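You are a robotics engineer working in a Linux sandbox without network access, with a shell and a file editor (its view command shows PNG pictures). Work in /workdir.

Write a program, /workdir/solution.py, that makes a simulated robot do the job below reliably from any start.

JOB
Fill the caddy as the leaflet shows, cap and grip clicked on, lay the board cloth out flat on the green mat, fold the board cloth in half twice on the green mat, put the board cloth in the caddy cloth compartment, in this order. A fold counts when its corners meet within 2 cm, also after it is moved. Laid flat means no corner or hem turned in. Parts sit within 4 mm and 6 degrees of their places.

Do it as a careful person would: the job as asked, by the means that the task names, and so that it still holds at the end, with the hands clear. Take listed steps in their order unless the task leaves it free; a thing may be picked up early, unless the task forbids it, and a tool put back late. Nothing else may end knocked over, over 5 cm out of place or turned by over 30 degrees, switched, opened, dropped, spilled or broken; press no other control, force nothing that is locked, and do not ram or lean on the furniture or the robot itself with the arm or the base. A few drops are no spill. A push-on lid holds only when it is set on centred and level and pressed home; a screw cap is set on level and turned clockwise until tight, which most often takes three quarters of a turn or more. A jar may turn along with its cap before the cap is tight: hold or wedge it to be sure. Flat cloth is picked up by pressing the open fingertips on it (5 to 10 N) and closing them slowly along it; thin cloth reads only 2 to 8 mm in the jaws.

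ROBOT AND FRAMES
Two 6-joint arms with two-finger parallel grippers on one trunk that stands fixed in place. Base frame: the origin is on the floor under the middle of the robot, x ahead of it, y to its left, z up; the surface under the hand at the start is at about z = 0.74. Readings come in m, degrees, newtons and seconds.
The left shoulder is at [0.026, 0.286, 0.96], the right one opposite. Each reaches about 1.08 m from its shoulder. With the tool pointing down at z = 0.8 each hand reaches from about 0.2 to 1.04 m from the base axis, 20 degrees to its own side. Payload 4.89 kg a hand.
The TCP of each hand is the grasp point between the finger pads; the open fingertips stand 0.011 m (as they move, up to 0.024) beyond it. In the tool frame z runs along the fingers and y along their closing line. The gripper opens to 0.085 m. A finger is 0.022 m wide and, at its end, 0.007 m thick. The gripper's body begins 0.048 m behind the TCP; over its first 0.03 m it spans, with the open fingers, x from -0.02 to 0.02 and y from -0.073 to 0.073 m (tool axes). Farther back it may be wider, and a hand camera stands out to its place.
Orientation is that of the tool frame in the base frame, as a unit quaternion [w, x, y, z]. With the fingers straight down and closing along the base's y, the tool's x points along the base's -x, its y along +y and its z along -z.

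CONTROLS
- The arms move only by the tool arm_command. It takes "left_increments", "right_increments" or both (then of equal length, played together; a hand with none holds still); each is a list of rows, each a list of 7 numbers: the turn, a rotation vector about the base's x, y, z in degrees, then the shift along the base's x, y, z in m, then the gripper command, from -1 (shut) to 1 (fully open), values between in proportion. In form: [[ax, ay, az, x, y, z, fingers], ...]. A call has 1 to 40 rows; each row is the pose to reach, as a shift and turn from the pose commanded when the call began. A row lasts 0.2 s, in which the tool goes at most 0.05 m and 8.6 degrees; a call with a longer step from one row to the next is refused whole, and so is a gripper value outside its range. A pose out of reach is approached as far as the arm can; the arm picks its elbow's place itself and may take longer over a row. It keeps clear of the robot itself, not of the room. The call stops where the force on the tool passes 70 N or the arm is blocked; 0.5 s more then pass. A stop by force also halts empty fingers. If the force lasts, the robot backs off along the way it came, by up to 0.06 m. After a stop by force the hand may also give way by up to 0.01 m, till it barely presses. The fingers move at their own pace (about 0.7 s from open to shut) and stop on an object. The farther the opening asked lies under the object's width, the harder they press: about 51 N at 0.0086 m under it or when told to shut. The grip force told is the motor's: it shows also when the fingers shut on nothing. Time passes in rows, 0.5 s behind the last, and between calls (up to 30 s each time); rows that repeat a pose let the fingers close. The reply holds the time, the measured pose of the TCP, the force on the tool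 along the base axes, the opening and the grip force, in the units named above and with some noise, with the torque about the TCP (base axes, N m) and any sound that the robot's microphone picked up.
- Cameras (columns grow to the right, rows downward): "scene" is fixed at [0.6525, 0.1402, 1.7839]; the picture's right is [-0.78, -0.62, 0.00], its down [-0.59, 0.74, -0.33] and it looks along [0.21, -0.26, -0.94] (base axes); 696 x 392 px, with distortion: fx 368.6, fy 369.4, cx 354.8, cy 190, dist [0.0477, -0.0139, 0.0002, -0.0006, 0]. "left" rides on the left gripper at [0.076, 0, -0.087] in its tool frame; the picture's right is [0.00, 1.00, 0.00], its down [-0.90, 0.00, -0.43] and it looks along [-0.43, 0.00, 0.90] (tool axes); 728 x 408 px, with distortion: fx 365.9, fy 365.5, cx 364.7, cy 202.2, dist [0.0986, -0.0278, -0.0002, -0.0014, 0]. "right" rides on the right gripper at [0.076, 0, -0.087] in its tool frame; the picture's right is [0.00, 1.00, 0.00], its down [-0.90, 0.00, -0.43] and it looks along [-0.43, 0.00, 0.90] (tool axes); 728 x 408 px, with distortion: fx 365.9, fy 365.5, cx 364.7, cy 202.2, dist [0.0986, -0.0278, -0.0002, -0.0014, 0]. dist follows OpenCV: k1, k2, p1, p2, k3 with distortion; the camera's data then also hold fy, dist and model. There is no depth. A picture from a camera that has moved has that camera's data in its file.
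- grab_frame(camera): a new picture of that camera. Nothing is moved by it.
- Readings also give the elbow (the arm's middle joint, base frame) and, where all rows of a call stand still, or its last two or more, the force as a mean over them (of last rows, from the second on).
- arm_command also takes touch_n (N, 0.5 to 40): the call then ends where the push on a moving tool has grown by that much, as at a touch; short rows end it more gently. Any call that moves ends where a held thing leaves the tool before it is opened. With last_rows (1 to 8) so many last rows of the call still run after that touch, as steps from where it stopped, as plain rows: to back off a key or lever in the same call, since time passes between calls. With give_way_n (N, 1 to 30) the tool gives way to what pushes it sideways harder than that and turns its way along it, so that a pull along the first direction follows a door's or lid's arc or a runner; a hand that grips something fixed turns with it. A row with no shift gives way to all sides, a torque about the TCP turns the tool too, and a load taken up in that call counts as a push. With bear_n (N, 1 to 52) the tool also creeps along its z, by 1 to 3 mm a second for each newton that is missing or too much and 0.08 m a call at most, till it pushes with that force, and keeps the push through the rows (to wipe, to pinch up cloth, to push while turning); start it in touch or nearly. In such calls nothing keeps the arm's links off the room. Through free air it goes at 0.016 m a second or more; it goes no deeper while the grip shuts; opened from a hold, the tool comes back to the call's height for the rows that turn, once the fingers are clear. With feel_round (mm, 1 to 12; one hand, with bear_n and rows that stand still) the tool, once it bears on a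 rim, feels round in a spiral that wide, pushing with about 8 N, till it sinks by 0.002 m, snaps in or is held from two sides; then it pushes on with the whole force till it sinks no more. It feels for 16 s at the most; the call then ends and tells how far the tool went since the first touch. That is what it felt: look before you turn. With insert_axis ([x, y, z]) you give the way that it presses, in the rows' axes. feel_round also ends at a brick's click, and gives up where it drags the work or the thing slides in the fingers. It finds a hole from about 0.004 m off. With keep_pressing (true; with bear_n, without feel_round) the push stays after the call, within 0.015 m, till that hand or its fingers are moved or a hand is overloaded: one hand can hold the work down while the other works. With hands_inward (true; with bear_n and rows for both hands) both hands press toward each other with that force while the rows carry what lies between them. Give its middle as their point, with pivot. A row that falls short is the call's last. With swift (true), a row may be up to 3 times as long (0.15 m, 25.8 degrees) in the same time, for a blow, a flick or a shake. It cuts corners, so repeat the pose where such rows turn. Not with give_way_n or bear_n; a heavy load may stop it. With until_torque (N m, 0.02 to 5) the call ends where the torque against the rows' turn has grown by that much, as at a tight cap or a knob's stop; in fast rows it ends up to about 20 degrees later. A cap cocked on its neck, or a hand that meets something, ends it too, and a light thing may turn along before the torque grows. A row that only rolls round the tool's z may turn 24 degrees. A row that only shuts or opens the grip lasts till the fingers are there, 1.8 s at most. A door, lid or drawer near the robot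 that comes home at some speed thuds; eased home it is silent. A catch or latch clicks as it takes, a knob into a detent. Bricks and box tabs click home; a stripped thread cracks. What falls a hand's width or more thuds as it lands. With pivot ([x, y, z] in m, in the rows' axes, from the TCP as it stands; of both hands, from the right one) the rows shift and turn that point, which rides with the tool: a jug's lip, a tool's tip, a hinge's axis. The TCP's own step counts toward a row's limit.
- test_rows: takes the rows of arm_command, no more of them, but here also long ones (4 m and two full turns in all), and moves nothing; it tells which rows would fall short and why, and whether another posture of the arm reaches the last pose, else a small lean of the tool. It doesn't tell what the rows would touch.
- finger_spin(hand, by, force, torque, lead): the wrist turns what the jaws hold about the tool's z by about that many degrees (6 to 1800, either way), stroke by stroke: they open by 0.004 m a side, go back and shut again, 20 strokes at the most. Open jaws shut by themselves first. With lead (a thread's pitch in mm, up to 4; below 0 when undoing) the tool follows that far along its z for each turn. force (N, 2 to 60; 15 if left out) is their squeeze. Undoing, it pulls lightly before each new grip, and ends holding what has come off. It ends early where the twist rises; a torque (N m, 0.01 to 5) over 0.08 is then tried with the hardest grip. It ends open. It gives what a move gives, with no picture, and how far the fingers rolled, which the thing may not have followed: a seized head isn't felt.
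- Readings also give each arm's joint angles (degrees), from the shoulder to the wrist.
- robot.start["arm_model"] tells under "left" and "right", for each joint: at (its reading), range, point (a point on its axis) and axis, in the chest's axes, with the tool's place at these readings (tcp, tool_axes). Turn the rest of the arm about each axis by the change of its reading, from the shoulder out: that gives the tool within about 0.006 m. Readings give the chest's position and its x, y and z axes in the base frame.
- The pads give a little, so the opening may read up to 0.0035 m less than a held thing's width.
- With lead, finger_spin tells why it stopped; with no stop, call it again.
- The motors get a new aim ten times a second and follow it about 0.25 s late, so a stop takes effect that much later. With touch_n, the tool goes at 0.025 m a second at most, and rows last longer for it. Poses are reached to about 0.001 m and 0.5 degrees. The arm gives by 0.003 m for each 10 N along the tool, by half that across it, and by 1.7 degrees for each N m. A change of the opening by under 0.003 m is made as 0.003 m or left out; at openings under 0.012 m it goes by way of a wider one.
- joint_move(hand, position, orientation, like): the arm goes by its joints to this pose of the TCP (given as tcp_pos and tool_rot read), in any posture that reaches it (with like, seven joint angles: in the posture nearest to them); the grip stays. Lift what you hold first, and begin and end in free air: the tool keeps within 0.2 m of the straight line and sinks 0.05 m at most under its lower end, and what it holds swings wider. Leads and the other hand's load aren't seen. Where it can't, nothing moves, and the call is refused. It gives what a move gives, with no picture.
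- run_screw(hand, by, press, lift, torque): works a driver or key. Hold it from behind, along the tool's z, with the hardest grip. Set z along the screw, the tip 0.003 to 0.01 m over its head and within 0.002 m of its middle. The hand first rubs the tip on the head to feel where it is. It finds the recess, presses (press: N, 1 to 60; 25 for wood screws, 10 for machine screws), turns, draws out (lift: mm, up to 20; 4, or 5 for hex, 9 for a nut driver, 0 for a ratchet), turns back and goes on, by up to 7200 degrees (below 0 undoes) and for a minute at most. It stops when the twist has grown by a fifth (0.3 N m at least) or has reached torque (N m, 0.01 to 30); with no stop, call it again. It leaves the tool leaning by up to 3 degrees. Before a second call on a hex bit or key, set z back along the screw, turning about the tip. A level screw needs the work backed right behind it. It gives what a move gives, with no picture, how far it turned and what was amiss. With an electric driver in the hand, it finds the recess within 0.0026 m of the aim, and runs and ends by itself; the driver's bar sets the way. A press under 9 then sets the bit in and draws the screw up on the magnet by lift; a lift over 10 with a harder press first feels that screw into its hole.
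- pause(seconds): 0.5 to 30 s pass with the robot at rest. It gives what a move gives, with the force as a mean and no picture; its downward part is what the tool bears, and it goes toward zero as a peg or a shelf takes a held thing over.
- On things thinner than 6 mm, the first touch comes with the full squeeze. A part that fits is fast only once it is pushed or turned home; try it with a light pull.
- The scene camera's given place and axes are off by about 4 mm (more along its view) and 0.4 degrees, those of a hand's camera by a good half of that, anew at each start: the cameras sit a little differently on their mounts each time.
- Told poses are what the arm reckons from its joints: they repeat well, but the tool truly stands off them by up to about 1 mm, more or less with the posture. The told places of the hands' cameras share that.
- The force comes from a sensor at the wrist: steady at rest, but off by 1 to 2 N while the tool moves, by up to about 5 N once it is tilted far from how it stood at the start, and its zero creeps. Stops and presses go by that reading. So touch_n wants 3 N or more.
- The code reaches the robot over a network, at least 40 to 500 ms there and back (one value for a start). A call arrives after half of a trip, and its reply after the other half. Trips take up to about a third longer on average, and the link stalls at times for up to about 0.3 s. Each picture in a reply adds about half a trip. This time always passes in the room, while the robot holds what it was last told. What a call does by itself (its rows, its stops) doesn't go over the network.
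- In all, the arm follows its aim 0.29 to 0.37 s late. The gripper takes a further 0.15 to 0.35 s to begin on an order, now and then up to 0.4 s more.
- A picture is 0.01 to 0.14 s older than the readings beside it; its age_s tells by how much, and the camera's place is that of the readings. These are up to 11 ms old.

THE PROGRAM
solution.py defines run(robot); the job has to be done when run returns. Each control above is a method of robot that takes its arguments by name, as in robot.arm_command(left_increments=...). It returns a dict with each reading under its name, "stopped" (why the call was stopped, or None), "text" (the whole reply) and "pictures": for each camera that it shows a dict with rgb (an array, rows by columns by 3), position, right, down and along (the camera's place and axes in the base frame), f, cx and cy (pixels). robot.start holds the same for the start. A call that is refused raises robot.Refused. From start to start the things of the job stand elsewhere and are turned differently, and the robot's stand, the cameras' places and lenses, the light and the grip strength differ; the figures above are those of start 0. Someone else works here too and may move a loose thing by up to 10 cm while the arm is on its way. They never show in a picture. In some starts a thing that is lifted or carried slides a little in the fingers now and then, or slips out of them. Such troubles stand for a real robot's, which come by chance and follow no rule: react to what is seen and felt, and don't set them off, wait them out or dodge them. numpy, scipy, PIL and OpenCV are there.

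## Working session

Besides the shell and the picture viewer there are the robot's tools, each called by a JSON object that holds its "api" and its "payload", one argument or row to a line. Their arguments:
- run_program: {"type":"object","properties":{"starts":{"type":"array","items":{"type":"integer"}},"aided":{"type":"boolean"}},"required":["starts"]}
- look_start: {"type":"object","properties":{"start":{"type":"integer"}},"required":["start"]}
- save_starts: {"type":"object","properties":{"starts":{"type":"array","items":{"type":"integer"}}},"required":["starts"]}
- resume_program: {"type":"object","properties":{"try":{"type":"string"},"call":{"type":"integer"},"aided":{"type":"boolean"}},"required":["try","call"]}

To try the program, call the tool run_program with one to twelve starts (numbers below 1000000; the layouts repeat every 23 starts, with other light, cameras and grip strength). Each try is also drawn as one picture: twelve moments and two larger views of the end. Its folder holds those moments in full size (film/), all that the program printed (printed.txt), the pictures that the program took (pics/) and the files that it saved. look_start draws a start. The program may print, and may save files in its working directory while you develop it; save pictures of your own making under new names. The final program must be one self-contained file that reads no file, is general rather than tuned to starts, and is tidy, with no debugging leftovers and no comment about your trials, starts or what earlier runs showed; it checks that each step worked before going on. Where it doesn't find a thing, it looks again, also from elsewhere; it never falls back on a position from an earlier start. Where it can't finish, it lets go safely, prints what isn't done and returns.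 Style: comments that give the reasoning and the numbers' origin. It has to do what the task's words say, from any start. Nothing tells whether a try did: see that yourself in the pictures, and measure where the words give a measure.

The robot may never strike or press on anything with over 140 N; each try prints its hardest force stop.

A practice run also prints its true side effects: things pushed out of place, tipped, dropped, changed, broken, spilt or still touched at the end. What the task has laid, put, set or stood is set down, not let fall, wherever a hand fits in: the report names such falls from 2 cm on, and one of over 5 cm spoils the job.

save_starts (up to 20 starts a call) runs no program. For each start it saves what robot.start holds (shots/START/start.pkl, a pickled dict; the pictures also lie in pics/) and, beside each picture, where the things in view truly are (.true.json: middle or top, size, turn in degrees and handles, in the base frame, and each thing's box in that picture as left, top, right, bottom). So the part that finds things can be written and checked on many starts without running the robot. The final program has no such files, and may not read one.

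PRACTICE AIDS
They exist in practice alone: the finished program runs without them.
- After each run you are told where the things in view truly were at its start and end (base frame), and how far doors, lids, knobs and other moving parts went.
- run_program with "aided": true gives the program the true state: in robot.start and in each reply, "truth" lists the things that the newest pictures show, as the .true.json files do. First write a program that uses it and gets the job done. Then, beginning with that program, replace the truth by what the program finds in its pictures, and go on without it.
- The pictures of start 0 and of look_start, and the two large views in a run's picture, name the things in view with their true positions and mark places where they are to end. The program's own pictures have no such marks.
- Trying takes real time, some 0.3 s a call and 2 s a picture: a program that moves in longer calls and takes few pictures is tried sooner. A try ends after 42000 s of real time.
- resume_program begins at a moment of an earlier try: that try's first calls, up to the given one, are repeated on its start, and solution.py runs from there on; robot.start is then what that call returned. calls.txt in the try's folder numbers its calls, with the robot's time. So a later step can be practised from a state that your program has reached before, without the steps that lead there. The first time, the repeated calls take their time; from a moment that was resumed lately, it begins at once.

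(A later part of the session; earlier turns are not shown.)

```bash
cd /workdir; ls; ls src dev; wc -l src/*.py; cat src/f_cloth.py
```

```text
__pycache__
dev
pics
runs
shots
solution.py
src
start0
dev:
a.png
b.png
b.sh
back.py
build.sh
c1.py
cases.py
chk.py
chk_heap.py
cl.py
core.py
curl.py
curl2.py
curl3.py
e1.py
e10.py
e11.py
e12.py
e13.py
e14.py
e15.py
e16.py
e17.py
e18.py
e19.py
e2.py
e20.py
e21.py
e22.py
e23.py
e3.py
e4.py
e5.py
e6.py
e7.py
e8.py
e9.py
ev.py
f_cloth_v1.py
g1.py
g2.py
k1.py
k2.py
k3.py
k4.py
k5.py
k6.py
k7.py
lay.py
layers.py
lf.py
lib0.py
m1.py
m2.py
mont.py
off.py
pin.py
rect.py
rows.py
sheet.py
sheet0.png
sheet1.png
sheet2.png
sheet3.png
showc.py
sol065.py
src_076
src_077
src_079
src_080
stacks.py
sub.py
t_carry_corner.py
tile.py
tm.py
v.py
v1.py
v10.py
v11.py
v12.py
v2.py
v3.py
v4.py
v5.py
v6.py
v7.py
v8.py
v9.py
w1.py
w2.py
w3.py
w4.py
x.py
x2.py

src:
a_base.py
b_things.py
c_eyes.py
c_see.py
d_kit.py
e_shape.py
f_cloth.py
g_run.py
t_all.py
t_cloth.py
t_drag.py
t_draw.py
t_drop.py
t_f.py
t_kit.py
t_lib.py
t_res.py
t_survey.py
t_truth.py
t_x.py
z_dbg.py
   281 src/a_base.py
   154 src/b_things.py
   277 src/c_eyes.py
   235 src/c_see.py
   529 src/d_kit.py
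   140 src/e_shape.py
   599 src/f_cloth.py
    19 src/g_run.py
    11 src/t_all.py
    13 src/t_cloth.py
     7 src/t_drag.py
    19 src/t_draw.py
    23 src/t_drop.py
    15 src/t_f.py
     8 src/t_kit.py
    38 src/t_lib.py
    11 src/t_res.py
    24 src/t_survey.py
    46 src/t_truth.py
    22 src/t_x.py
    16 src/z_dbg.py
  2487 total
# ---------------------------------------------------------------- spreading, folding, stowing

BITE = 0.04     # the opening with which the cloth is pinched
FINGER = 0.011  # half a finger's width


def tips(xyz, R, gap=0.):
    """The pose that has the middle between the fingertips at this point."""
    return np.array(xyz, float) - tip(gap) * R[:, 2], R


def hovering(xy, R, gap, distance=0.14):
    """From where the fingers come down on a spot: along their own axis, which keeps the two arms apart."""
    return tips(at(xy, MAT_Z) - distance * R[:, 2], R, gap)


class Pair:
    """The hands as one body: for each, its fingertips' place from their middle and its orientation."""

    def __init__(self, hands):
        self.hands = hands

    @classmethod
    def abreast(cls, width, spin, lean):
        return cls({hand: (np.array([0, -SIDE[hand] * width / 2, 0]), tool(SIDE[hand] * spin, lean))
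                    for hand in HANDS})

    def poses(self, x, y, z, tilt=0., spin=0.):
        """The hands' poses, with the fingers tilted forward by at least that, and more for reach."""
        for more in range(0, 40, 2):
            swing = ry(-tilt - more) @ rz(spin)
            poses = {hand: tips([x, y, z] + swing @ place, swing @ R) for hand, (place, R) in self.hands.items()}
            if all(posture(hand, *pose)[0] < MAX_STRETCH for hand, pose in poses.items()):
                break
        if more: dbg('   more tilt', x, y, z, tilt, more)  #DBG
        return poses

    def ways(self, stops):
        poses = [self.poses(*stop) for stop in stops]
        return {hand: [pose[hand] for pose in poses] for hand in self.hands}


class Spoilt(Exception):
    """A move went wrong, and the cloth has to be looked at anew."""


class Cloth:
    def __init__(self, arms, eyes, kit):
        self.arms, self.eyes, self.kit = arms, eyes, kit
        self.seen = None    # its latest outline
        self.tried = []     # where corners were pinched

    @property
    def y(self):
        return self.eyes.mat.p[1]

    # ---- looking

    def park(self, hand):
        if norm(self.arms.pos(hand) - PARK[hand][0]) > 0.01:
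            self.arms.gap[hand] = OPEN
            self.arms.travel(hand, PARK[hand])

    def calibrate(self):
        """Three views of the mat's edges tell how the left camera sits on its mount."""
        self.park(RIGHT)
        self.eyes.find_mat()
        pictures = self.eyes.around(LEFT, self.eyes.mat.p, 0.42, (90, 0, -90))
        self.eyes.mat = fit(self.eyes.mat, pictures, STANDING, reaches=(12, 8, 5, 3, 2.5), calibrate=True)
        dbg('mat', self.eyes.mat.p, self.eyes.mat.yaw, self.eyes.mat.match, self.eyes.mounts[LEFT])  #DBG

    def view(self, target, distance):
        """The hand that is nearer to the target, and its picture from above; the other keeps out of the way."""
        hand, other = (LEFT, RIGHT) if target[1] > self.y - 0.12 else (RIGHT, LEFT)
        self.park(other)
        self.arms.gap[hand] = OPEN
        return hand, self.eyes.look(hand, at(target, TABLE), SIDE[hand] * 90, distance)

    def whereabouts(self):
        plan = Plan([TABLE_EDGE - 0.05, self.y - 0.7], [1.15, self.y + 0.8], 0.004)
        for y in (0.2, -0.1, -0.4, 0.5):
            _, picture = self.view([0.8, self.y + y], 0.52)
            for patch in plan.patches(plan.votes([picture], 'orange', MAT_Z) > 0.5, 0.004, 0.01):
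                return patch.mean(0)
        raise Trouble('the cloth is nowhere to be seen')

    def look(self, target, distance, z=MAT_Z + 0.001):
        """Get the cloth's whole outline. Returns the hand that saw it."""
        for _ in range(5):
            hand, picture = self.view(target, distance)
            plan = Plan(np.subtract(target[:2], 0.3), np.add(target[:2], 0.3), 0.001)
            mask = plan.votes([picture], 'orange', z) > 0.5
            mask = cv2.morphologyEx(np.uint8(mask), cv2.MORPH_CLOSE, plan.disc(0.002))
            if mask.sum() * plan.cell ** 2 < 0.004:
                target = self.whereabouts()
                continue
            self.seen = Outline(plan, mask)
            self.audit(picture, plan, z)  #DBG
            shown = cv2.erode(picture.sample(plan.where(picture, z), picture.free), plan.disc(0.003), borderValue=0)
            if plan.read(shown, self.seen.xy).all():
                return hand
            target, distance = self.seen.middle, min(distance + 0.06, 0.58)
        raise Trouble('the cloth cannot be seen as a whole')

    def truth(self, tag, camera=None):  #DBG
        if camera and self.arms.robot.start.get('truth'): self.arms.picture(camera)  #DBG
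        for t in self.arms.truth or ():  #DBG
            if t['name'] == 'board cloth':  #DBG
                C = np.array(t['own_corners']); self.C = C; d = sorted(norm(a - b) for i, a in enumerate(C) for b in C[:i])  #DBG
                dbg('TRUE', tag, '%.0f' % self.arms.last['time'], C.round(3).tolist(), 'open', t['lies_open'], 'top', t['top_z'], 'pairs', (np.array(d) * 1000).round().astype(int).tolist())  #DBG
                return d  #DBG

    def audit(self, picture, plan, z):  #DBG
        o = self.seen; self.C = np.zeros((0, 3)); self.truth('look')  #DBG
        dbg('  seen area %.4f' % o.area, 'quad', o.quad.round(3).tolist(), 'sides', (o.sides * 1000).round().astype(int), 'missing', (o.missing * 1000).round().astype(int))  #DBG
        im = np.clip(picture.sample(plan.where(picture, z))[::-1, ::-1, ::-1] * 190, 0, 255).astype(np.uint8).copy()  #DBG
        px = lambda q: (int(len(im[0]) - 1 - (q[1] - plan.low[1]) / plan.cell), int(len(im) - 1 - (q[0] - plan.low[0]) / plan.cell))  #DBG
        for k, q in enumerate(self.C): cv2.circle(im, px(q), 5, (255, 0, 0), -1)  #DBG
        cv2.imwrite('t%03d.png' % _N[0], im)  #DBG

    # ---- the hands' moves

    def fingertips(self, hand):
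        return self.arms.pos(hand) + tip(0) * self.arms.rot(hand)[:, 2]

    def orientation(self, hand, places, spins, leans, gap):
        """The orientation nearest to the first spin and lean in which the hand gets to all the places."""
        options = [(abs(spin - spins[0]) + 0.7 * abs(lean - leans[0]), tool(spin, lean))
                   for spin in spins for lean in leans]
        obstacles = self.eyes.obstacles()
        for _, R in sorted(options, key=lambda option: option[0]):
            p = np.array([pose[0] for xy in places for pose in (tips(at(xy, TABLE), R, gap), hovering(xy, R, gap))])
            Rs = np.tile(R, (len(p), 1, 1))
            if in_reach(hand, p, Rs).all() and clearance(hand, p, Rs, gap, obstacles).min() > 0.006:
                return R
        return None

    def touch(self, spots, gap, over=0.016, distance=0.14):
        """Set the fingertips down on these spots: for each hand a place and an orientation."""
        arms = self.arms
        if any(R is None for _, R in spots.values()):
            raise Spoilt
        arms.gap.update({hand: gap for hand in spots})
        if not arms.go({hand: [hovering(xy, R, gap, distance), tips(at(xy, MAT_Z + over), R, gap)]
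                        for hand, (xy, R) in spots.items()}, hold=1):
            raise Spoilt
        for hand, (xy, R) in spots.items():
            arms.move(hand, tips(at(xy, TABLE - 0.005), R, gap), touch_n=4)

    def holding(self, hand):
        """The jaws read 0 when they are empty, 0.002 on a single ridge of cloth and 0.008 on a wad."""
        return 0.001 < self.arms.opening(hand) < 0.012

    def pinch(self, hands):
        """Close slowly while pressing on the cloth, which rises in a ridge between the fingers."""
        for rows, force in ((5, 8), (3, 4)):    # weak jaws stick on the mat until the push is eased
            self.arms.grip({hand: 0 for hand in hands}, rows=rows, hold=2, bear_n=force, insert_axis=DOWN)
            dbg('  pinched', [(h, self.fingertips(h).round(4).tolist(), self.arms.opening(h)) for h in hands])  #DBG
            if max(map(self.arms.opening, hands)) < 0.0045:
                break
        if not all(map(self.holding, hands)):
            raise Spoilt

    def carry(self, ways, **options):
        arms = self.arms
        done = arms.go(ways, **options)
        for _ in range(3):      # a wad that gives in the jaws stops the move too
            if 'left the tool' in (arms.last['stopped'] or '') and all(map(self.holding, ways)):
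                done = arms.send(arms.rest)
        if not done or not all(map(self.holding, ways)):
            dbg('LOST', [self.arms.opening(h) for h in ways], self.arms.last['stopped'])  #DBG
            raise Spoilt

    def let_go(self, gap, back):
        """Open, draw the fingers out of the cloth that way, and rise."""
        arms = self.arms
        arms.grip({hand: gap for hand in back}, rows=2)
        arms.go({hand: [(arms.pos(hand) + back[hand], None), (arms.pos(hand) + back[hand] + 0.1 * UP, None)]
                 for hand in back}, step=0.025)

    def along_fingers(self):
        return {hand: -0.04 * self.arms.rot(hand)[:, 2] for hand in HANDS}

    def lay_down(self, trailing):
        """After a slip: set down on the table whatever the hands still hold, and let go."""
        arms = self.arms
        held = [hand for hand in HANDS if self.holding(hand)]
        for hand in HANDS:
            if hand not in held and norm(arms.pos(hand) - PARK[hand][0]) > 0.01:
                self.let_go(0.05, {hand: 0.01 * UP})
                self.park(hand)
        if trailing and len(held) == 1 and self.fingertips(held[0])[2] > 0.79:
            self.trail(held[0])
        elif held:
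            down = min(0.765 - min(self.fingertips(hand)[2] for hand in held), 0)
            arms.go({hand: (arms.pos(hand) + down * UP, None) for hand in held}, step=0.02, touch_n=15)
            self.let_go(0.05, {hand: 0.01 * UP for hand in held})

    # ---- spreading

    def corner_grip(self, hand, corner, depth):
        """Leaning back a little, the fingers press with their inner edge, where the corner is wide enough."""
        xy = corner.xy + depth * corner.into
        R = self.orientation(hand, [xy], [bearing(corner.into)], (-4, -10, -16, -22, 6, 14, 22), BITE)
        return None if R is None or xy[0] < TABLE_EDGE + 0.03 else (xy, R)

    def take_corner(self, corners):
        """Pinch the first of these corners that is in reach and was not just tried. Returns it and the hand."""
        corners = sorted(corners, key=lambda corner: any(norm(corner.xy - xy) < 0.02 for xy in self.tried[-2:]))
        for corner, hand in product([*corners, *self.seen.spots()], HANDS):
            grips = [self.corner_grip(hand, corner, depth) for depth in (0.022, 0.035)]
            if None not in grips:
                break
        else:
            raise Trouble('the cloth is out of reach')
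        self.tried.append(corner.xy)
        self.park(RIGHT if hand == LEFT else LEFT)
        for xy, R in grips:
            self.touch({hand: (xy, R)}, BITE, over=0.06)
            try:
                self.pinch([hand])
                self.carry({hand: tips(at(xy, TABLE + 0.04), R)}, step=0.015, hold=1)
                return corner, hand
            except Spoilt:
                self.let_go(BITE, {hand: 0.01 * UP})
        raise Spoilt

    def open_out(self):
        """Draw a corner at one side away from the heap's long axis: its pleats open like a fan."""
        seen = self.seen
        middle, along = rectangle(seen.xy)
        home = np.array([0.78, self.y])

        def outward(corner):
            return heading(along + 90) * np.sign((corner.xy - middle) @ heading(along + 90))

        def worth(corner):
            return ((corner.xy - middle + 0.3 * (home - middle)) @ outward(corner)
                    - 0.3 * abs((corner.xy - middle) @ heading(along)) - 0.0012 * max(corner.angle - 105, 0))

        corner, hand = self.take_corner(sorted(seen.corners(), key=worth, reverse=True))
        start = corner.xy
        end = np.clip(start + 0.24 * unit(outward(corner) + 9 * (home - start)), home - [0.1, 0.1], home + [0.1, 0.3])
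        dbg('OPEN OUT', hand, start, end)  #DBG
        R = self.orientation(hand, [end], bearing(start - end) + np.array([0, 30, -30, 60, -60, 90, -90, 135, -135, 180]),
                             (0, 10, -10, 20, -20, 30), 0)
        if R is None:
            raise Spoilt
        self.carry({hand: [tips(at(end, TABLE + 0.03), R), tips(at(end, MAT_Z + 0.008), R)]}, step=0.025)
        self.let_go(0.05, {hand: 0.02 * UP})
        return (seen.middle + end) / 2

    def trail(self, hand):
        """Let it hang at full length (its diagonal is 0.41), and lay it down in a line.

        What touches down first hung lowest, so that end of the line is a true corner. The left hand
        lays it aslant, with that end where it reaches best.
        """
        arms = self.arms
        start, end = ([0.88, 0.38], [0.67, 0.02]) if hand == LEFT else ([0.88, self.y], [0.66, self.y + 0.05])
        alone = Pair({hand: (np.zeros(3), tool())})
        p = arms.pos(hand)
        above = at(p + 0.05 * unit(BASE[hand] - p), max(p[2], 0.98))    # the reach is shorter up there
        self.carry({hand: [(above, None), alone.poses(*start, 1.18, 35)[hand]]}, step=0.03, hold=5)
        self.carry(alone.ways([(*start, 1.14, 35), (*end, 0.765, 10)]), step=0.025)
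        self.let_go(0.05, {hand: 0.02 * UP})
        return np.add(start, end) / 2

    def shake_out(self):
        """Hang it from an outlying corner; from a true one, that leaves it with nothing but pleats."""
        middle = self.seen.xy.mean(0)
        _, hand = self.take_corner(sorted(self.seen.corners(), key=lambda corner: (
< truncated lines 422-499 >
...step=0.025, hold=1)
        self.let_go(0.03, self.along_fingers())

    def draw_onto_mat(self):
        """Press lightly on its far corners, and draw it along until the near hem is on the mat.

        Leaning fingers press with their rear edge, which takes the cloth along; flat tips slide on it.
        Then they glide on over the corners' tips, which may have curled up.
        """
        arms, seen, spots, shifts = self.arms, self.seen, {}, {}
        for hand, corner in ((LEFT, FAR_LEFT), (RIGHT, FAR_RIGHT)):
            start, end = seen.inside(corner, 0.026), np.array([0.938, self.y - SIDE[hand] * (seen.sides[2] / 2 - 0.025)])
            R = self.orientation(hand, [start, end + [FINGER + 0.022, 0]], SIDE[hand] * np.array([15, 0]), range(30, 46, 3), 0)
            spots[hand], shifts[hand] = (start + [FINGER, 0], R), at(end - start, 0)
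        self.touch(spots, 0)
        arms.go({hand: (arms.pos(hand) + shifts[hand], None) for hand in HANDS},
                step=0.008, hold=2, bear_n=4, insert_axis=DOWN)
        self.truth('drawn', 'scene')  #DBG
        arms.go({hand: [(arms.pos(hand) + [out, -SIDE[hand] * out, up], None)
                        for out, up in ((0, 0.004), (0, 0.004), (0.02, 0.004), (0.02, 0))] for hand in HANDS}, step=0.006, hold=2)
        self.truth('ironed', 'scene')  #DBG
        arms.go({hand: [(arms.pos(hand) + 0.03 * UP, None), (arms.pos(hand) + [-0.05, 0, 0.15], None)] for hand in HANDS})

    def on_mat(self):
        return self.eyes.on_mat(np.c_[self.seen.quad, np.full(4, MAT_Z)], 0).all()

    def spread(self):
        self.look(self.whereabouts() if self.seen is None else [0.78, self.y], 0.45)
        for _ in range(50):
            seen, target = self.seen, np.array([0.78, self.y])
            if self.arms.last['time'] > CAP: raise Trouble('time cap')  #DBG
            whole, sharp = abs(seen.sides - CLOTH) < 0.009, seen.missing < 0.007
            if whole.all() and sharp.all() and self.on_mat():
                return
            try:
                if whole[2] and sharp[2:].all() and seen.quad[2:, 0].max() < 0.87 and seen.area > 0.055:
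                    dbg('DRAW')  #DBG
                    self.draw_onto_mat()
                elif grips := self.hem_grips() or self.end_grips():
                    dbg('HANG', norm(grips[LEFT][0] - grips[RIGHT][0]))  #DBG
                    self.hang_and_lay(grips)
                elif not self.tried and seen.middle[1] > self.y:
                    target = seen.middle
                    target = self.open_out()
                else:
                    target = seen.middle
                    target = self.shake_out()
            except Spoilt:
                dbg('spoilt')  #DBG
                self.settle()
            self.look(target, 0.52)
        raise Trouble('the cloth does not lie flat')

    def settle(self):
        try:
            self.lay_down(trailing=True)
        except Spoilt:      # the other hand lost it too
            self.lay_down(trailing=False)

    # ---- folding

    def fold_once(self):
        """Lift it by both ends of its middle line, so that it hangs double, and lay it down."""
        quad, y = self.seen.quad, self.y
        ends = {LEFT: quad[[NEAR_LEFT, FAR_LEFT]].mean(0), RIGHT: quad[[NEAR_RIGHT, FAR_RIGHT]].mean(0)}
        across = unit(ends[LEFT] - ends[RIGHT])
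        spots = {hand: ends[hand] + SIDE[hand] * 0.02 * across for hand in HANDS}
        lean = next(lean for lean in range(10, 40, 2) if in_reach(RIGHT, *tips(at(spots[RIGHT], 0.9), tool(90, lean))))
        self.touch({hand: (spots[hand], tool(bearing(SIDE[hand] * across), lean)) for hand in HANDS}, BITE)
        self.pinch(HANDS)
        pair = Pair.abreast(norm(self.fingertips(LEFT) - self.fingertips(RIGHT)), 90, lean)
        self.carry(pair.ways([(quad[:, 0].mean() + 0.02, y, 0.85), (0.87, y, 0.9)]), step=0.02, hold=2)
        self.carry(pair.ways([(0.87, y, 0.885, 10), (0.8, y, 0.825, 20), (0.73, y, 0.77, 40), (0.7, y, 0.753, 45)]),
                   step=0.02, hold=1)
        self.let_go(0.025, self.along_fingers())
        self.look([0.77, y], 0.42)
        dbg('FOLD1', np.round(self.truth('fold1') or [], 3)[:2], loud=True)  #DBG
        if (abs(self.seen.sides - [CLOTH, 0.148] * 2) > [0.012, 0.007] * 2).any() or not self.on_mat():
            raise Spoilt

    def pinch_middle_line(self, hem, crease, out):
        """Pinch the lower layer's hem with the left hand, and the crease with the right one.

        Fingers that press on two layers pinch only the upper one, so the right hand holds that back
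        while the left one comes down. Drawn back by no more than 1 cm, it returns by itself.
        """
        arms, upright, gap = self.arms, tool(bearing(-out), -3), 0.036
        arms.gap.update({LEFT: BITE, RIGHT: gap})
        arms.travel(LEFT, hovering(hem, upright, BITE), tips(at(hem + 0.005 * out, MAT_Z + 0.013), upright, BITE))
        # The right hand comes in low, because its wrist would meet the left one on the way down.
        R = tool(bearing(out), 33)
        arms.travel(RIGHT, hovering(crease - 0.02 * out - [0, 0.1], R, gap), hovering(crease + 0.01 * out, R, gap, 0.05))
        self.touch({RIGHT: (crease + 0.055 * out, R)}, gap, over=0.02, distance=0.035)
        for tries_left in (3, 2, 1, 0):
            hem, strip = bared_strip(self.eyes.snap(LEFT), hem, out)
            dbg('  strip', hem, strip); self.truth('held')  #DBG
            if strip > 0.0065:
                break
            if not tries_left:
                raise Spoilt
            arms.shift(RIGHT, at(max(strip - 0.008, -0.005) * out, 0), step=0.003, hold=2,
                       bear_n=4, insert_axis=DOWN, keep_pressing=True)
        xy = hem + (FINGER - 0.0055) * out
        arms.move(LEFT, tips(at(xy, MAT_Z + 0.01), upright, BITE))
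        arms.move(LEFT, tips(at(xy, TABLE - 0.005), upright, BITE), touch_n=4)
        arms.shift(RIGHT, at(0.002 * out, 0), bear_n=4, insert_axis=DOWN)
        arms.shift(RIGHT, 0.025 * UP)
        self.pinch([LEFT])
        self.touch({RIGHT: (crease + 0.021 * out, tool(bearing(out), 25))}, gap, over=0.02, distance=0.035)
        self.pinch([RIGHT])

    def fold_again(self):
        """Lift it by both ends of its short middle line, turn it, and lay it down."""
        arms, quad = self.arms, self.seen.quad
        middle, out = quad.mean(0), unit(quad[2:].mean(0) - quad[:2].mean(0))
        self.pinch_middle_line(self.seen.crossing(middle, out), self.seen.crossing(middle, -out), out)
        self.truth('pinched', LEFT)  #DBG
        ends = {hand: self.fingertips(hand) for hand in HANDS}
        middle, back = (ends[LEFT] + ends[RIGHT]) / 2, rz(-bearing(out))
        pair = Pair({hand: (back @ (ends[hand] - middle), back @ arms.rot(hand)) for hand in HANDS})
        # As far right as the mat and the caddy allow, since the right arm has the longer way.
        y = np.clip(self.eyes.things['caddy'].p[1] + 0.33, self.y - 0.07, self.y + 0.07)
        self.carry(pair.ways([(*middle[:2], 0.9, 0, bearing(out))]), step=0.02, hold=2)
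        self.carry(pair.ways([(*(middle[:2] + t * ([0.88, y] - middle[:2])), 0.9, 15 * t, 90 * t)
                              for t in np.linspace(0, 1, 7)[1:]]), hold=2)
        self.truth('turned', 'scene')  #DBG
        self.carry(pair.ways([(x, y, z, tilt, 90) for x, z, tilt in [
            (0.9, 0.875, 20), (0.885, 0.865, 20), (0.84, 0.856, 20), (0.79, 0.82, 30), (0.745, 0.777, 40),
            (0.715, 0.76, 45)]]), step=0.015, hold=1)
        self.truth('laid', 'scene')  #DBG
        self.let_go(0.025, {hand: 0.04 * unit([-1, 0, 1]) for hand in HANDS})
        for strokes_left in (2, 1, 0):
            top, shift = self.inspect([0.77, y], MAT_Z, 'FOLD2')
            if shift is None:
                return
            if not strokes_left or norm(shift) > 0.03:
                raise Spoilt
            self.stroke(top[:2] - [0.012, 0.014], shift)

    def inspect(self, target, floor, tag):
        """Where the folded cloth's top corner is, and how far it has to go; None, if all four corners meet."""
        hand = self.look(target, 0.3, floor + 0.004)
        seen = self.seen
        d = self.truth(tag)  #DBG
        if seen.area > 0.0245 or (abs(seen.sides - 0.148) > 0.025).any():
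            dbg(tag, 'gross', loud=True)  #DBG
            raise Spoilt
        # From beyond the corner the camera looks into the gaps between the layers.
        pictures = [self.eyes.look(hand, at(seen.quad[FAR_LEFT] + beyond, TABLE), 135, 0.3) for beyond in (0.03, 0.12)]
        top, lower = stack_corners(pictures, seen.quad[FAR_LEFT], floor)
        dbg('VIEW', _N[0] - 1, hand, floor, seen.quad[FAR_LEFT])  #DBG
        dbg(tag, '%.0f' % self.arms.last['time'], 'est %.0f' % (1000 * norm(top - lower)), ((top - lower) * 1000).round().astype(int), (1000 * seen.spans).round().astype(int), 'true %.0f' % (1000 * d[-1]) if d else '', loud=True)  #DBG
        # A corner that is hidden under the others has taken its cloth along, which sticks out opposite.
        # Laid true, the stack measures 0.151 by 0.148.
        excess = seen.spans - [0.151, 0.148]
        if norm(top - lower) < 0.016 and excess.max() < 0.0062:
            return top, None
        inside = (lower - top)[:2] - [0.002, 0.005]     # the outer layers are that much shorter
        return top, np.where(inside > 0.006, inside, -np.maximum(excess, 0))

    def stroke(self, xy, shift):
        """Smooth the top layer at this spot, and take it along by so much; the mat holds the bottom one."""
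        arms, spot, R = self.arms, xy + [FINGER, 0], tool(0, 15)
        arms.travel(LEFT, hovering(spot, R, OPEN, 0.2))
        self.touch({LEFT: (spot, R)}, 0, over=0.025)
        arms.shift(LEFT, at(shift, 0), step=0.004, hold=2, bear_n=4, insert_axis=DOWN)
        arms.travel(LEFT, (arms.pos(LEFT) + 0.03 * UP, None), hovering(spot, R, 0, 0.2))

    # ---- stowing

    def pull_to_edge(self):
        """Pull the folded cloth by its spine until that stands out over the table's edge."""
        arms, quad = self.arms, self.seen.quad
        along = unit(quad[NEAR_LEFT] - quad[NEAR_RIGHT])
        out = np.array([along[1], -along[0]])
        mode, tilt, inside = pick('mode', 'one', 'wide'), 3, 0.026
        pair = {'one': Pair({RIGHT: (np.zeros(3), tool(90))}), 'wide': Pair.abreast(0.118, 90, 8)}[mode]
        swing, gap = rz(bearing(out)) @ ry(-tilt), inside + 0.01
        middle = quad[:2].mean(0) + (inside - gap / 2) * out + -0.004 * along
        spots = {hand: (middle + (swing @ place)[:2], swing @ R) for hand, (place, R) in pair.hands.items()}
        if mode == 'one':
            self.park(LEFT)
        else:
            arms.go(Pair.abreast(0.22, 90, 15).poses(*middle, 0.93))
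        self.touch(spots, gap, over=0.02)
        shares = np.minimum(np.arange(1, 10) / 7, 1)
        arms.send({hand: [(arms.pos(hand) + at(gap / 2 * share * out, 0), R) for share in shares] for hand, (_, R) in spots.items()},
                  {hand: gap * (1 - shares) for hand in spots}, bear_n=8, insert_axis=DOWN)
        dbg('  scooped', [arms.opening(h) for h in spots]); self.truth('scooped', 'scene')  #DBG
        pair = Pair({hand: (place, ry(-tilt) @ R) for hand, (place, R) in pair.hands.items()})
        x, y, z = np.mean([self.fingertips(hand) for hand in spots], 0)
        self.carry(pair.ways([(x, y, z + 0.004, 0, bearing(out)), (TABLE_EDGE - 0.011, y, z + 0.002)]), step=0.012, hold=1)
        self.truth('pulled', 'scene')  #DBG
        shares, drift = np.minimum(np.arange(1, 8) / 5, 1), -0.012
        arms.send({hand: [(arms.pos(hand) + [drift * share, 0, -0.004 * (drift > 0)], arms.rot(hand)) for share in shares] for hand in spots},
                  {hand: BITE * shares for hand in spots})
        arms.go({hand: (arms.pos(hand) + 0.12 * UP, None) for hand in spots})
        self.look([0.62, y], 0.3, TABLE + 0.003)
        dbg('EDGE', np.round(self.truth('edge') or [], 3)[-1:], self.seen.quad[:2].round(3).tolist())  #DBG

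    def stow(self):
        """Take the overhanging spine by its faces with both hands, and lay the cloth into the compartment."""
        arms, spine = self.arms, self.seen.quad[:2].mean(0) - [0, 0.005]
        self.park(LEFT)
        self.kit.see_caddy()
        self.park(RIGHT)
        x, y = self.eyes.things['caddy'].place(COMPARTMENT)[:2]
        wall = x + 0.099
        pair = Pair.abreast(0.118, 90, 11)
        arms.gap.update({LEFT: 0.05, RIGHT: 0.05})
        arms.go(Pair.abreast(0.22, 90, 11).ways([(0.56, spine[1], 0.95, 40)]))
        at_edge = TABLE_EDGE - 0.005
        arms.go(pair.ways([(0.53, spine[1], 0.8, 65), (0.53, spine[1], 0.745, 65), (at_edge, spine[1], 0.743, 65)]), step=0.025, hold=1)
        arms.grip({LEFT: 0.013, RIGHT: 0.013}, rows=4, hold=1)
        arms.go(pair.ways([(at_edge + 0.006, spine[1], 0.758, 35)]), step=0.01, hold=1)
        arms.grip({LEFT: 0, RIGHT: 0}, rows=5, hold=2)
        self.truth('faces', 'scene')  #DBG
        dbg('  faces', [arms.opening(h) for h in HANDS], [arms.force(h) for h in HANDS])  #DBG
        self.carry(pair.ways([(0.59, spine[1], 0.78, 35), (0.63, spine[1], 0.85, 30), (0.68, spine[1], 0.92, 20)]), step=0.02, hold=2)
        y -= 0.005
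        self.carry(pair.ways([(wall - 0.05, y, 0.92, 25)]), step=0.03, hold=2, ease=True)
        self.truth('over', 'scene')  #DBG
        end = [(-0.13, 0.778, 30), (-0.155, 0.76, 35)]
        V = dict(A=[(-0.04, 0.887, 28), (0.002, 0.887, 30), (0.002, 0.887, 30), (-0.002, 0.868, 30), (-0.035, 0.85, 28), (-0.08, 0.82, 28), *end],
                 B=[(-0.04, 0.965, 28), (0.012, 0.965, 30), (0.008, 0.925, 30), (-0.015, 0.885, 30), (-0.045, 0.84, 28), (-0.085, 0.805, 28), *end],
                 C=[(-0.022, 0.9, 30), (-0.022, 0.878, 30), (-0.045, 0.858, 28), (-0.085, 0.82, 28), *end],
                 D=[(0.003, 0.918, 30), (0.003, 0.918, 30), (0, 0.895, 30), (-0.035, 0.855, 28), (-0.08, 0.815, 28), *end])
        for k, v in enumerate(_RNG.permutation(list(V))):
            if k: self.carry(pair.ways([(wall - 0.12, y, 0.82, 30), (wall - 0.05, y, 0.92, 25)]), step=0.02, hold=2)
            self.carry(pair.ways([(wall + a, y, z, tilt) for a, z, tilt in V[v]]), step=0.013, hold=1)
            self.truth('lay' + v, 'scene')  #DBG
        self.let_go(0.018, {hand: np.array([-0.018, 0, 0.034]) for hand in HANDS})
        if self.inspect([x, y], TABLE + CADDY_FLOOR, 'STOWED')[1] is not None:
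            raise Spoilt

    def put_away(self):
        self.calibrate()
        for _ in range(6):
            self.spread()
            dbg('FLAT %.0f' % self.arms.last['time'], loud=True)  #DBG
            try:
                self.fold_once()
                self.fold_again()
                self.pull_to_edge()
                self.stow()
                return
            except Spoilt:
                dbg('SPOILT', loud=True)  #DBG
                self.settle()
        raise Trouble('the cloth is not folded and stowed')
```

```bash
cd /workdir; sed -n 240,335p src/f_cloth.py; cat src/e_shape.py
```

```text
        corner, hand = self.take_corner(sorted(seen.corners(), key=worth, reverse=True))
        start = corner.xy
        end = np.clip(start + 0.24 * unit(outward(corner) + 9 * (home - start)), home - [0.1, 0.1], home + [0.1, 0.3])
        dbg('OPEN OUT', hand, start, end)  #DBG
        R = self.orientation(hand, [end], bearing(start - end) + np.array([0, 30, -30, 60, -60, 90, -90, 135, -135, 180]),
                             (0, 10, -10, 20, -20, 30), 0)
        if R is None:
            raise Spoilt
        self.carry({hand: [tips(at(end, TABLE + 0.03), R), tips(at(end, MAT_Z + 0.008), R)]}, step=0.025)
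        self.let_go(0.05, {hand: 0.02 * UP})
        return (seen.middle + end) / 2

    def trail(self, hand):
        """Let it hang at full length (its diagonal is 0.41), and lay it down in a line.

        What touches down first hung lowest, so that end of the line is a true corner. The left hand
        lays it aslant, with that end where it reaches best.
        """
        arms = self.arms
        start, end = ([0.88, 0.38], [0.67, 0.02]) if hand == LEFT else ([0.88, self.y], [0.66, self.y + 0.05])
        alone = Pair({hand: (np.zeros(3), tool())})
        p = arms.pos(hand)
        above = at(p + 0.05 * unit(BASE[hand] - p), max(p[2], 0.98))    # the reach is shorter up there
        self.carry({hand: [(above, None), alone.poses(*start, 1.18, 35)[hand]]}, step=0.03, hold=5)
        self.carry(alone.ways([(*start, 1.14, 35), (*end, 0.765, 10)]), step=0.025)
        self.let_go(0.05, {hand: 0.02 * UP})
        return np.add(start, end) / 2

    def shake_out(self):
        """Hang it from an outlying corner; from a true one, that leaves it with nothing but pleats."""
        middle = self.seen.xy.mean(0)
        _, hand = self.take_corner(sorted(self.seen.corners(), key=lambda corner: (
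            -norm(corner.xy - middle) - 0.5 * (corner.xy - middle) @ heading(60))))
        dbg('SHAKE OUT', hand)  #DBG
        return self.trail(hand)

    def end_grips(self):
        """Grips on two opposite corners: only those can lie so far apart."""
        pairs = [(a, b) for a, b in permutations(self.seen.corners(), 2)
                 if norm(a.xy - b.xy) > 0.355 and a.xy[1] - b.xy[1] > 0.15]
        for ends in sorted(pairs, key=lambda ends: -norm(ends[0].xy - ends[1].xy)):
            grips = {hand: self.corner_grip(hand, corner, 0.028) for hand, corner in zip(HANDS, ends)}
            if None not in grips.values():
                return grips

    def hem_grip(self, hand, stretch, inward):
        """A grip near the start of this stretch of border that raises a ridge along it."""
        for k in range(18, 80, 4):
            along = unit(stretch[k + 40] - stretch[k - 8])
            across = inward * np.array([-along[1], along[0]])
            xy = stretch[k] + (0.008 + BITE / 2) * across
            # Both fingers have to be on the cloth with their whole width.
            if all(self.seen.depth(xy + side * (BITE / 2 + 0.002) * across - FINGER * along) > 0.004 for side in (-1, 1)):
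                R = self.orientation(hand, [xy], bearing(along) + np.array([0, 12, -12, 24, -24]),
                                     (12, 6, 18, 0, 24, -6, -12, -18), BITE)
                return None if R is None else (xy, R)

    def hem_grips(self):
        """Grips on both ends of a hem, if one is to be seen that the hands reach."""
        if self.seen.area < 0.031:
            return None     # a heap's border is all folds
        # What hung free in the last lay is now on the far side.
        hems = [hem for hem in self.seen.hems() if hem[0] < 3.5 and hem[1][:, 0].min() > TABLE_EDGE + 0.04]
        for odd, stretch in sorted(hems, key=lambda hem: hem[0] - 6 * hem[1][:, 0].mean()):
            ends = sorted([(stretch, 1), (stretch[::-1], -1)], key=lambda end: -end[0][0, 1])
            grips = {hand: self.hem_grip(hand, *end) for hand, end in zip(HANDS, ends)}
            dbg('hem %.1f' % odd, [e[0][0].round(3).tolist() for e in ends], [g is not None for g in grips.values()])  #DBG
            # One behind the other, the hands would be in each other's way.
            if None not in grips.values() and grips[LEFT][0][1] - grips[RIGHT][0][1] > 0.07:
                return grips

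    def stretch(self):
        """Draw the hands apart until the held edge is taut; returns a width that is just slack."""
        arms = self.arms

        def pull():
            return (arms.force(RIGHT)[1] - arms.force(LEFT)[1]) / 2

        slack = pull()
        for _ in range(30):
            width = self.fingertips(LEFT)[1] - self.fingertips(RIGHT)[1]
            if pull() - slack > 3.5 or width > 0.38:
                break
            self.carry({hand: (arms.pos(hand) - [0, SIDE[hand] * 0.004, 0], None) for hand in HANDS}, hold=2)
        dbg('  stretched', width, pull() - slack, [arms.opening(h) for h in HANDS])  #DBG
        return width - 0.006

    def hang_and_lay(self, grips):
        """Lift the cloth with both hands, stretch it, and lay it toward the robot.

        Dragged on, it unrolls what is tucked under at its far end. A held hem is let go beyond
        the table's edge, where it falls open.
        """
        arms = self.arms
        self.touch(grips, BITE, over=0.035)
# ---------------------------------------------------------------- seeing the cloth

CLOTH = 0.293   # its side, measured when it lies flat
NEAR_RIGHT, NEAR_LEFT, FAR_LEFT, FAR_RIGHT = range(4)
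Corner = namedtuple('Corner', 'xy angle into index')


class Outline:
    """The cloth's border as seen from above: anticlockwise, with a point to a millimetre."""

    def __init__(self, plan, mask):
        found = cv2.findContours(np.uint8(mask), cv2.RETR_EXTERNAL, cv2.CHAIN_APPROX_NONE)[0]
        cells = max(found, key=cv2.contourArea)[:, 0]
        self.area = cv2.contourArea(cells) * plan.cell ** 2
        xy = plan.xy[cells[:, 1], cells[:, 0]]
        xy = (np.roll(xy, 1, 0) + xy + np.roll(xy, -1, 0)) / 3
        length = np.cumsum(norm(xy - np.roll(xy, 1, 0)))
        self.xy = np.stack([np.interp(np.arange(0, length[-1], 0.001), length, xy[:, k], period=length[-1])
                            for k in (0, 1)], 1)
        self.middle = (self.xy.min(0) + self.xy.max(0)) / 2
        self.quad = self.four_sides()

    def corners(self):
        """Where the border turns sharply outward."""
        behind, ahead = (unit(np.roll(self.xy, k, 0) - self.xy) for k in (22, -22))
        angle = (bearing(behind.T) - bearing(ahead.T)) % 360
        sharpest = np.min([np.roll(angle, k) for k in range(-15, 16)], 0)
        return [Corner(self.xy[k], angle[k], unit(behind[k] + ahead[k]), k)
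                for k in np.flatnonzero((angle < 150) & (angle == sharpest))]

    def depth(self, xy):
        """How far inside the border a point lies."""
        return cv2.pointPolygonTest(np.float32(1000 * self.xy), tuple(1000. * xy), True) / 1000

    def hems(self):
        """Stretches of the border that may be one whole hem, each with how unlike that it looks."""
        for a, b in permutations(self.corners(), 2):
            stretch = np.roll(self.xy, -a.index, 0)[:(b.index - a.index) % len(self.xy)]
            arc, chord = 0.001 * len(stretch), norm(a.xy - b.xy)
            odd = sum(max(abs(corner.angle - 88) - 10, 0) for corner in (a, b))
            yield abs(arc - CLOTH) / 0.03 + (arc - chord) / 0.02 + odd / 50, stretch

    def four_sides(self):
        """Where straight lines along its four sides meet, whether or not the cloth gets there."""
        middle, along = rectangle(self.xy)
        R = rz(wrap(along, 90))[:2, :2]
        local = (self.xy - middle) @ R
        share = local / abs(local).max(0)
        lines = []
        for axis, way in ((1, -1), (0, -1), (1, 1), (0, 1)):
            side = local[(way * share[:, axis] > 0) & (abs(share[:, 1 - axis]) < 0.8)]
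            slope, offset = np.polyfit(side[:, 1 - axis], side[:, axis], 1)
            lines.append(([1, -slope] if axis == 0 else [-slope, 1], offset))
        return middle + np.array([np.linalg.solve([a[0], b[0]], [a[1], b[1]])
                                  for a, b in zip(lines, lines[1:] + lines[:1])]) @ R.T

    @property
    def sides(self):
        """The lengths of the near, left, far and right side."""
        return norm(np.roll(self.quad, -1, 0) - self.quad)

    @property
    def spans(self):
        """Its full depth on the left, and its full width on the far side."""
        x, y = ((self.xy - self.middle) @ rz(bearing(self.quad[NEAR_LEFT] - self.quad[NEAR_RIGHT]) - 90)[:2, :2]).T
        return np.array([np.ptp(x[y > 0.02]), np.ptp(y[x > 0])])

    @property
    def missing(self):
        """How far the cloth falls short of each of those four corners."""
        return norm(self.quad[:, None] - self.xy).min(1)

    def inside(self, corner, by):
        """The point that lies so far from both sides at that corner."""
        return self.quad[corner] + by * unit(self.quad[[corner - 1, corner - 3]] - self.quad[corner]).sum(0)

    def crossing(self, start, way):
        """Where a line from a point on the cloth leaves it."""
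        off = self.xy - start
        ahead = off @ way
        return start + way * ahead[(ahead > 0) & (norm(off - ahead[:, None] * way) < 0.012)].mean()

    def spots(self):
        """Places all over the cloth, the innermost first, for when no corner can be taken."""
        points = grid(*(np.arange(low, high, 0.02) for low, high in zip(self.xy.min(0), self.xy.max(0))))
        return [Corner(xy - 0.028 * heading(way), 180, heading(way), 0)
                for xy in sorted(points, key=self.depth, reverse=True)[:20] for way in (0, 90, -90)]


def bared_strip(picture, hem, out):
    """Where the lower layer ends, and how far from there the upper one's hem shows as a dark line."""
    inward, aside = np.arange(-0.012, 0.035, 0.0005), np.arange(-0.012, 0.0121, 0.001)
    xy = hem - inward[:, None, None] * out + aside[:, None] * [-out[1], out[0]]
    rgb = picture.sample(picture.project(np.dstack([xy, np.full(xy.shape[:2], MAT_Z + 0.002)])))
    edge = (looks('orange', rgb).mean(1) > 0.5).argmax()
    red = cv2.blur(rgb[..., 0], (5, 1))
    dark = 1 - red / cv2.morphologyEx(red, cv2.MORPH_CLOSE, np.ones((9, 1), np.uint8))
    dark[:edge + 4] = 0
    # The darkest spots of mere grain do not lie in a line.
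    darkest = inward[dark.argmax(0)]
    line = np.median(darkest)
    dbg('  line', line, np.mean(abs(darkest - line) < 0.0016), np.median(dark.max(0)))  #DBG
    return hem - inward[edge] * out, line - inward[edge] if np.mean(abs(darkest - line) < 0.0016) > 0.7 else 0.


def corner_likeness(picture, plan, z):
    """For each cell, how clearly a far hem and a left hem meet there, from 0 to 1.

    A hem casts a thin shadow, so that it shows on another layer too.
    """
    uv = plan.where(picture, z)
    rgb, free = picture.sample(uv), cv2.erode(picture.sample(uv, picture.free), plan.disc(0.003))
    light = np.log(np.maximum(plan.blur(rgb[..., 0] - 0.5 * rgb[..., 2], 0.0006), 0.05))
    sides = []
    for axis in (0, 1):
        drop = np.roll(light, 2, axis) - np.roll(light, -2, axis)
        beside, around = (np.maximum(np.roll(drop, k, axis), np.roll(drop, -k, axis)) for k in (2, 5))
        # Grain makes steps of up to 2 %, and the shading of a wrinkle is as steep all around.
        hem = np.clip((drop - np.maximum(around, 0)) / 0.04, -1, 1) * (drop > 0.8 * beside)
        hem *= free * np.roll(looks('orange', rgb), 3, axis)
        rays = [cv2.line(np.zeros((91, 91)), (45, 45), np.int32(45.5 - 45 * heading(90 * axis + angle)), 1)
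                for angle in range(-33, 34, 3)]
        sides.append(np.max([cv2.filter2D(hem, -1, ray / ray.sum()) for ray in rays], 0))
    return np.minimum(*sides)


def stack_corners(pictures, near, floor):
    """The top layer's corner, which is the innermost in view, and the lower corner farthest from it."""
    plan, z = Plan(near - 0.08, near + 0.03, 0.0005), floor + 0.002
    X = grid(*np.add.outer(near, np.arange(-0.05, 0.02, 0.0007)), z + np.arange(0, 0.026, 0.001))
    score = np.mean([plan.read(corner_likeness(picture, plan, z),
                               (X + (X - picture.eye) * (X[:, 2:] - z) / (picture.eye[2] - X[:, 2:]))[:, :2])
                     for picture in pictures], 0)
    clear = X[score >= min(0.58, score.max())]
    close = norm(X[:, :2] - clear[clear[:, :2].sum(1).argmin(), :2]) < 0.005
    top = X[close & (score >= 0.93 * score[close].max())].mean(0)
    xy = plan.xy[plan.blur(plan.votes(pictures[-1:], 'orange', z), 0.0005) > 0.5]
    outermost = xy[(xy @ heading(np.array([20, 45, 70]))).argmax(0)]
    dbg('  corner', top, score[close].max(), outermost.round(3).tolist())  #DBG
    return top, at(max(outermost, key=lambda corner: norm(corner - top[:2])), z)
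```

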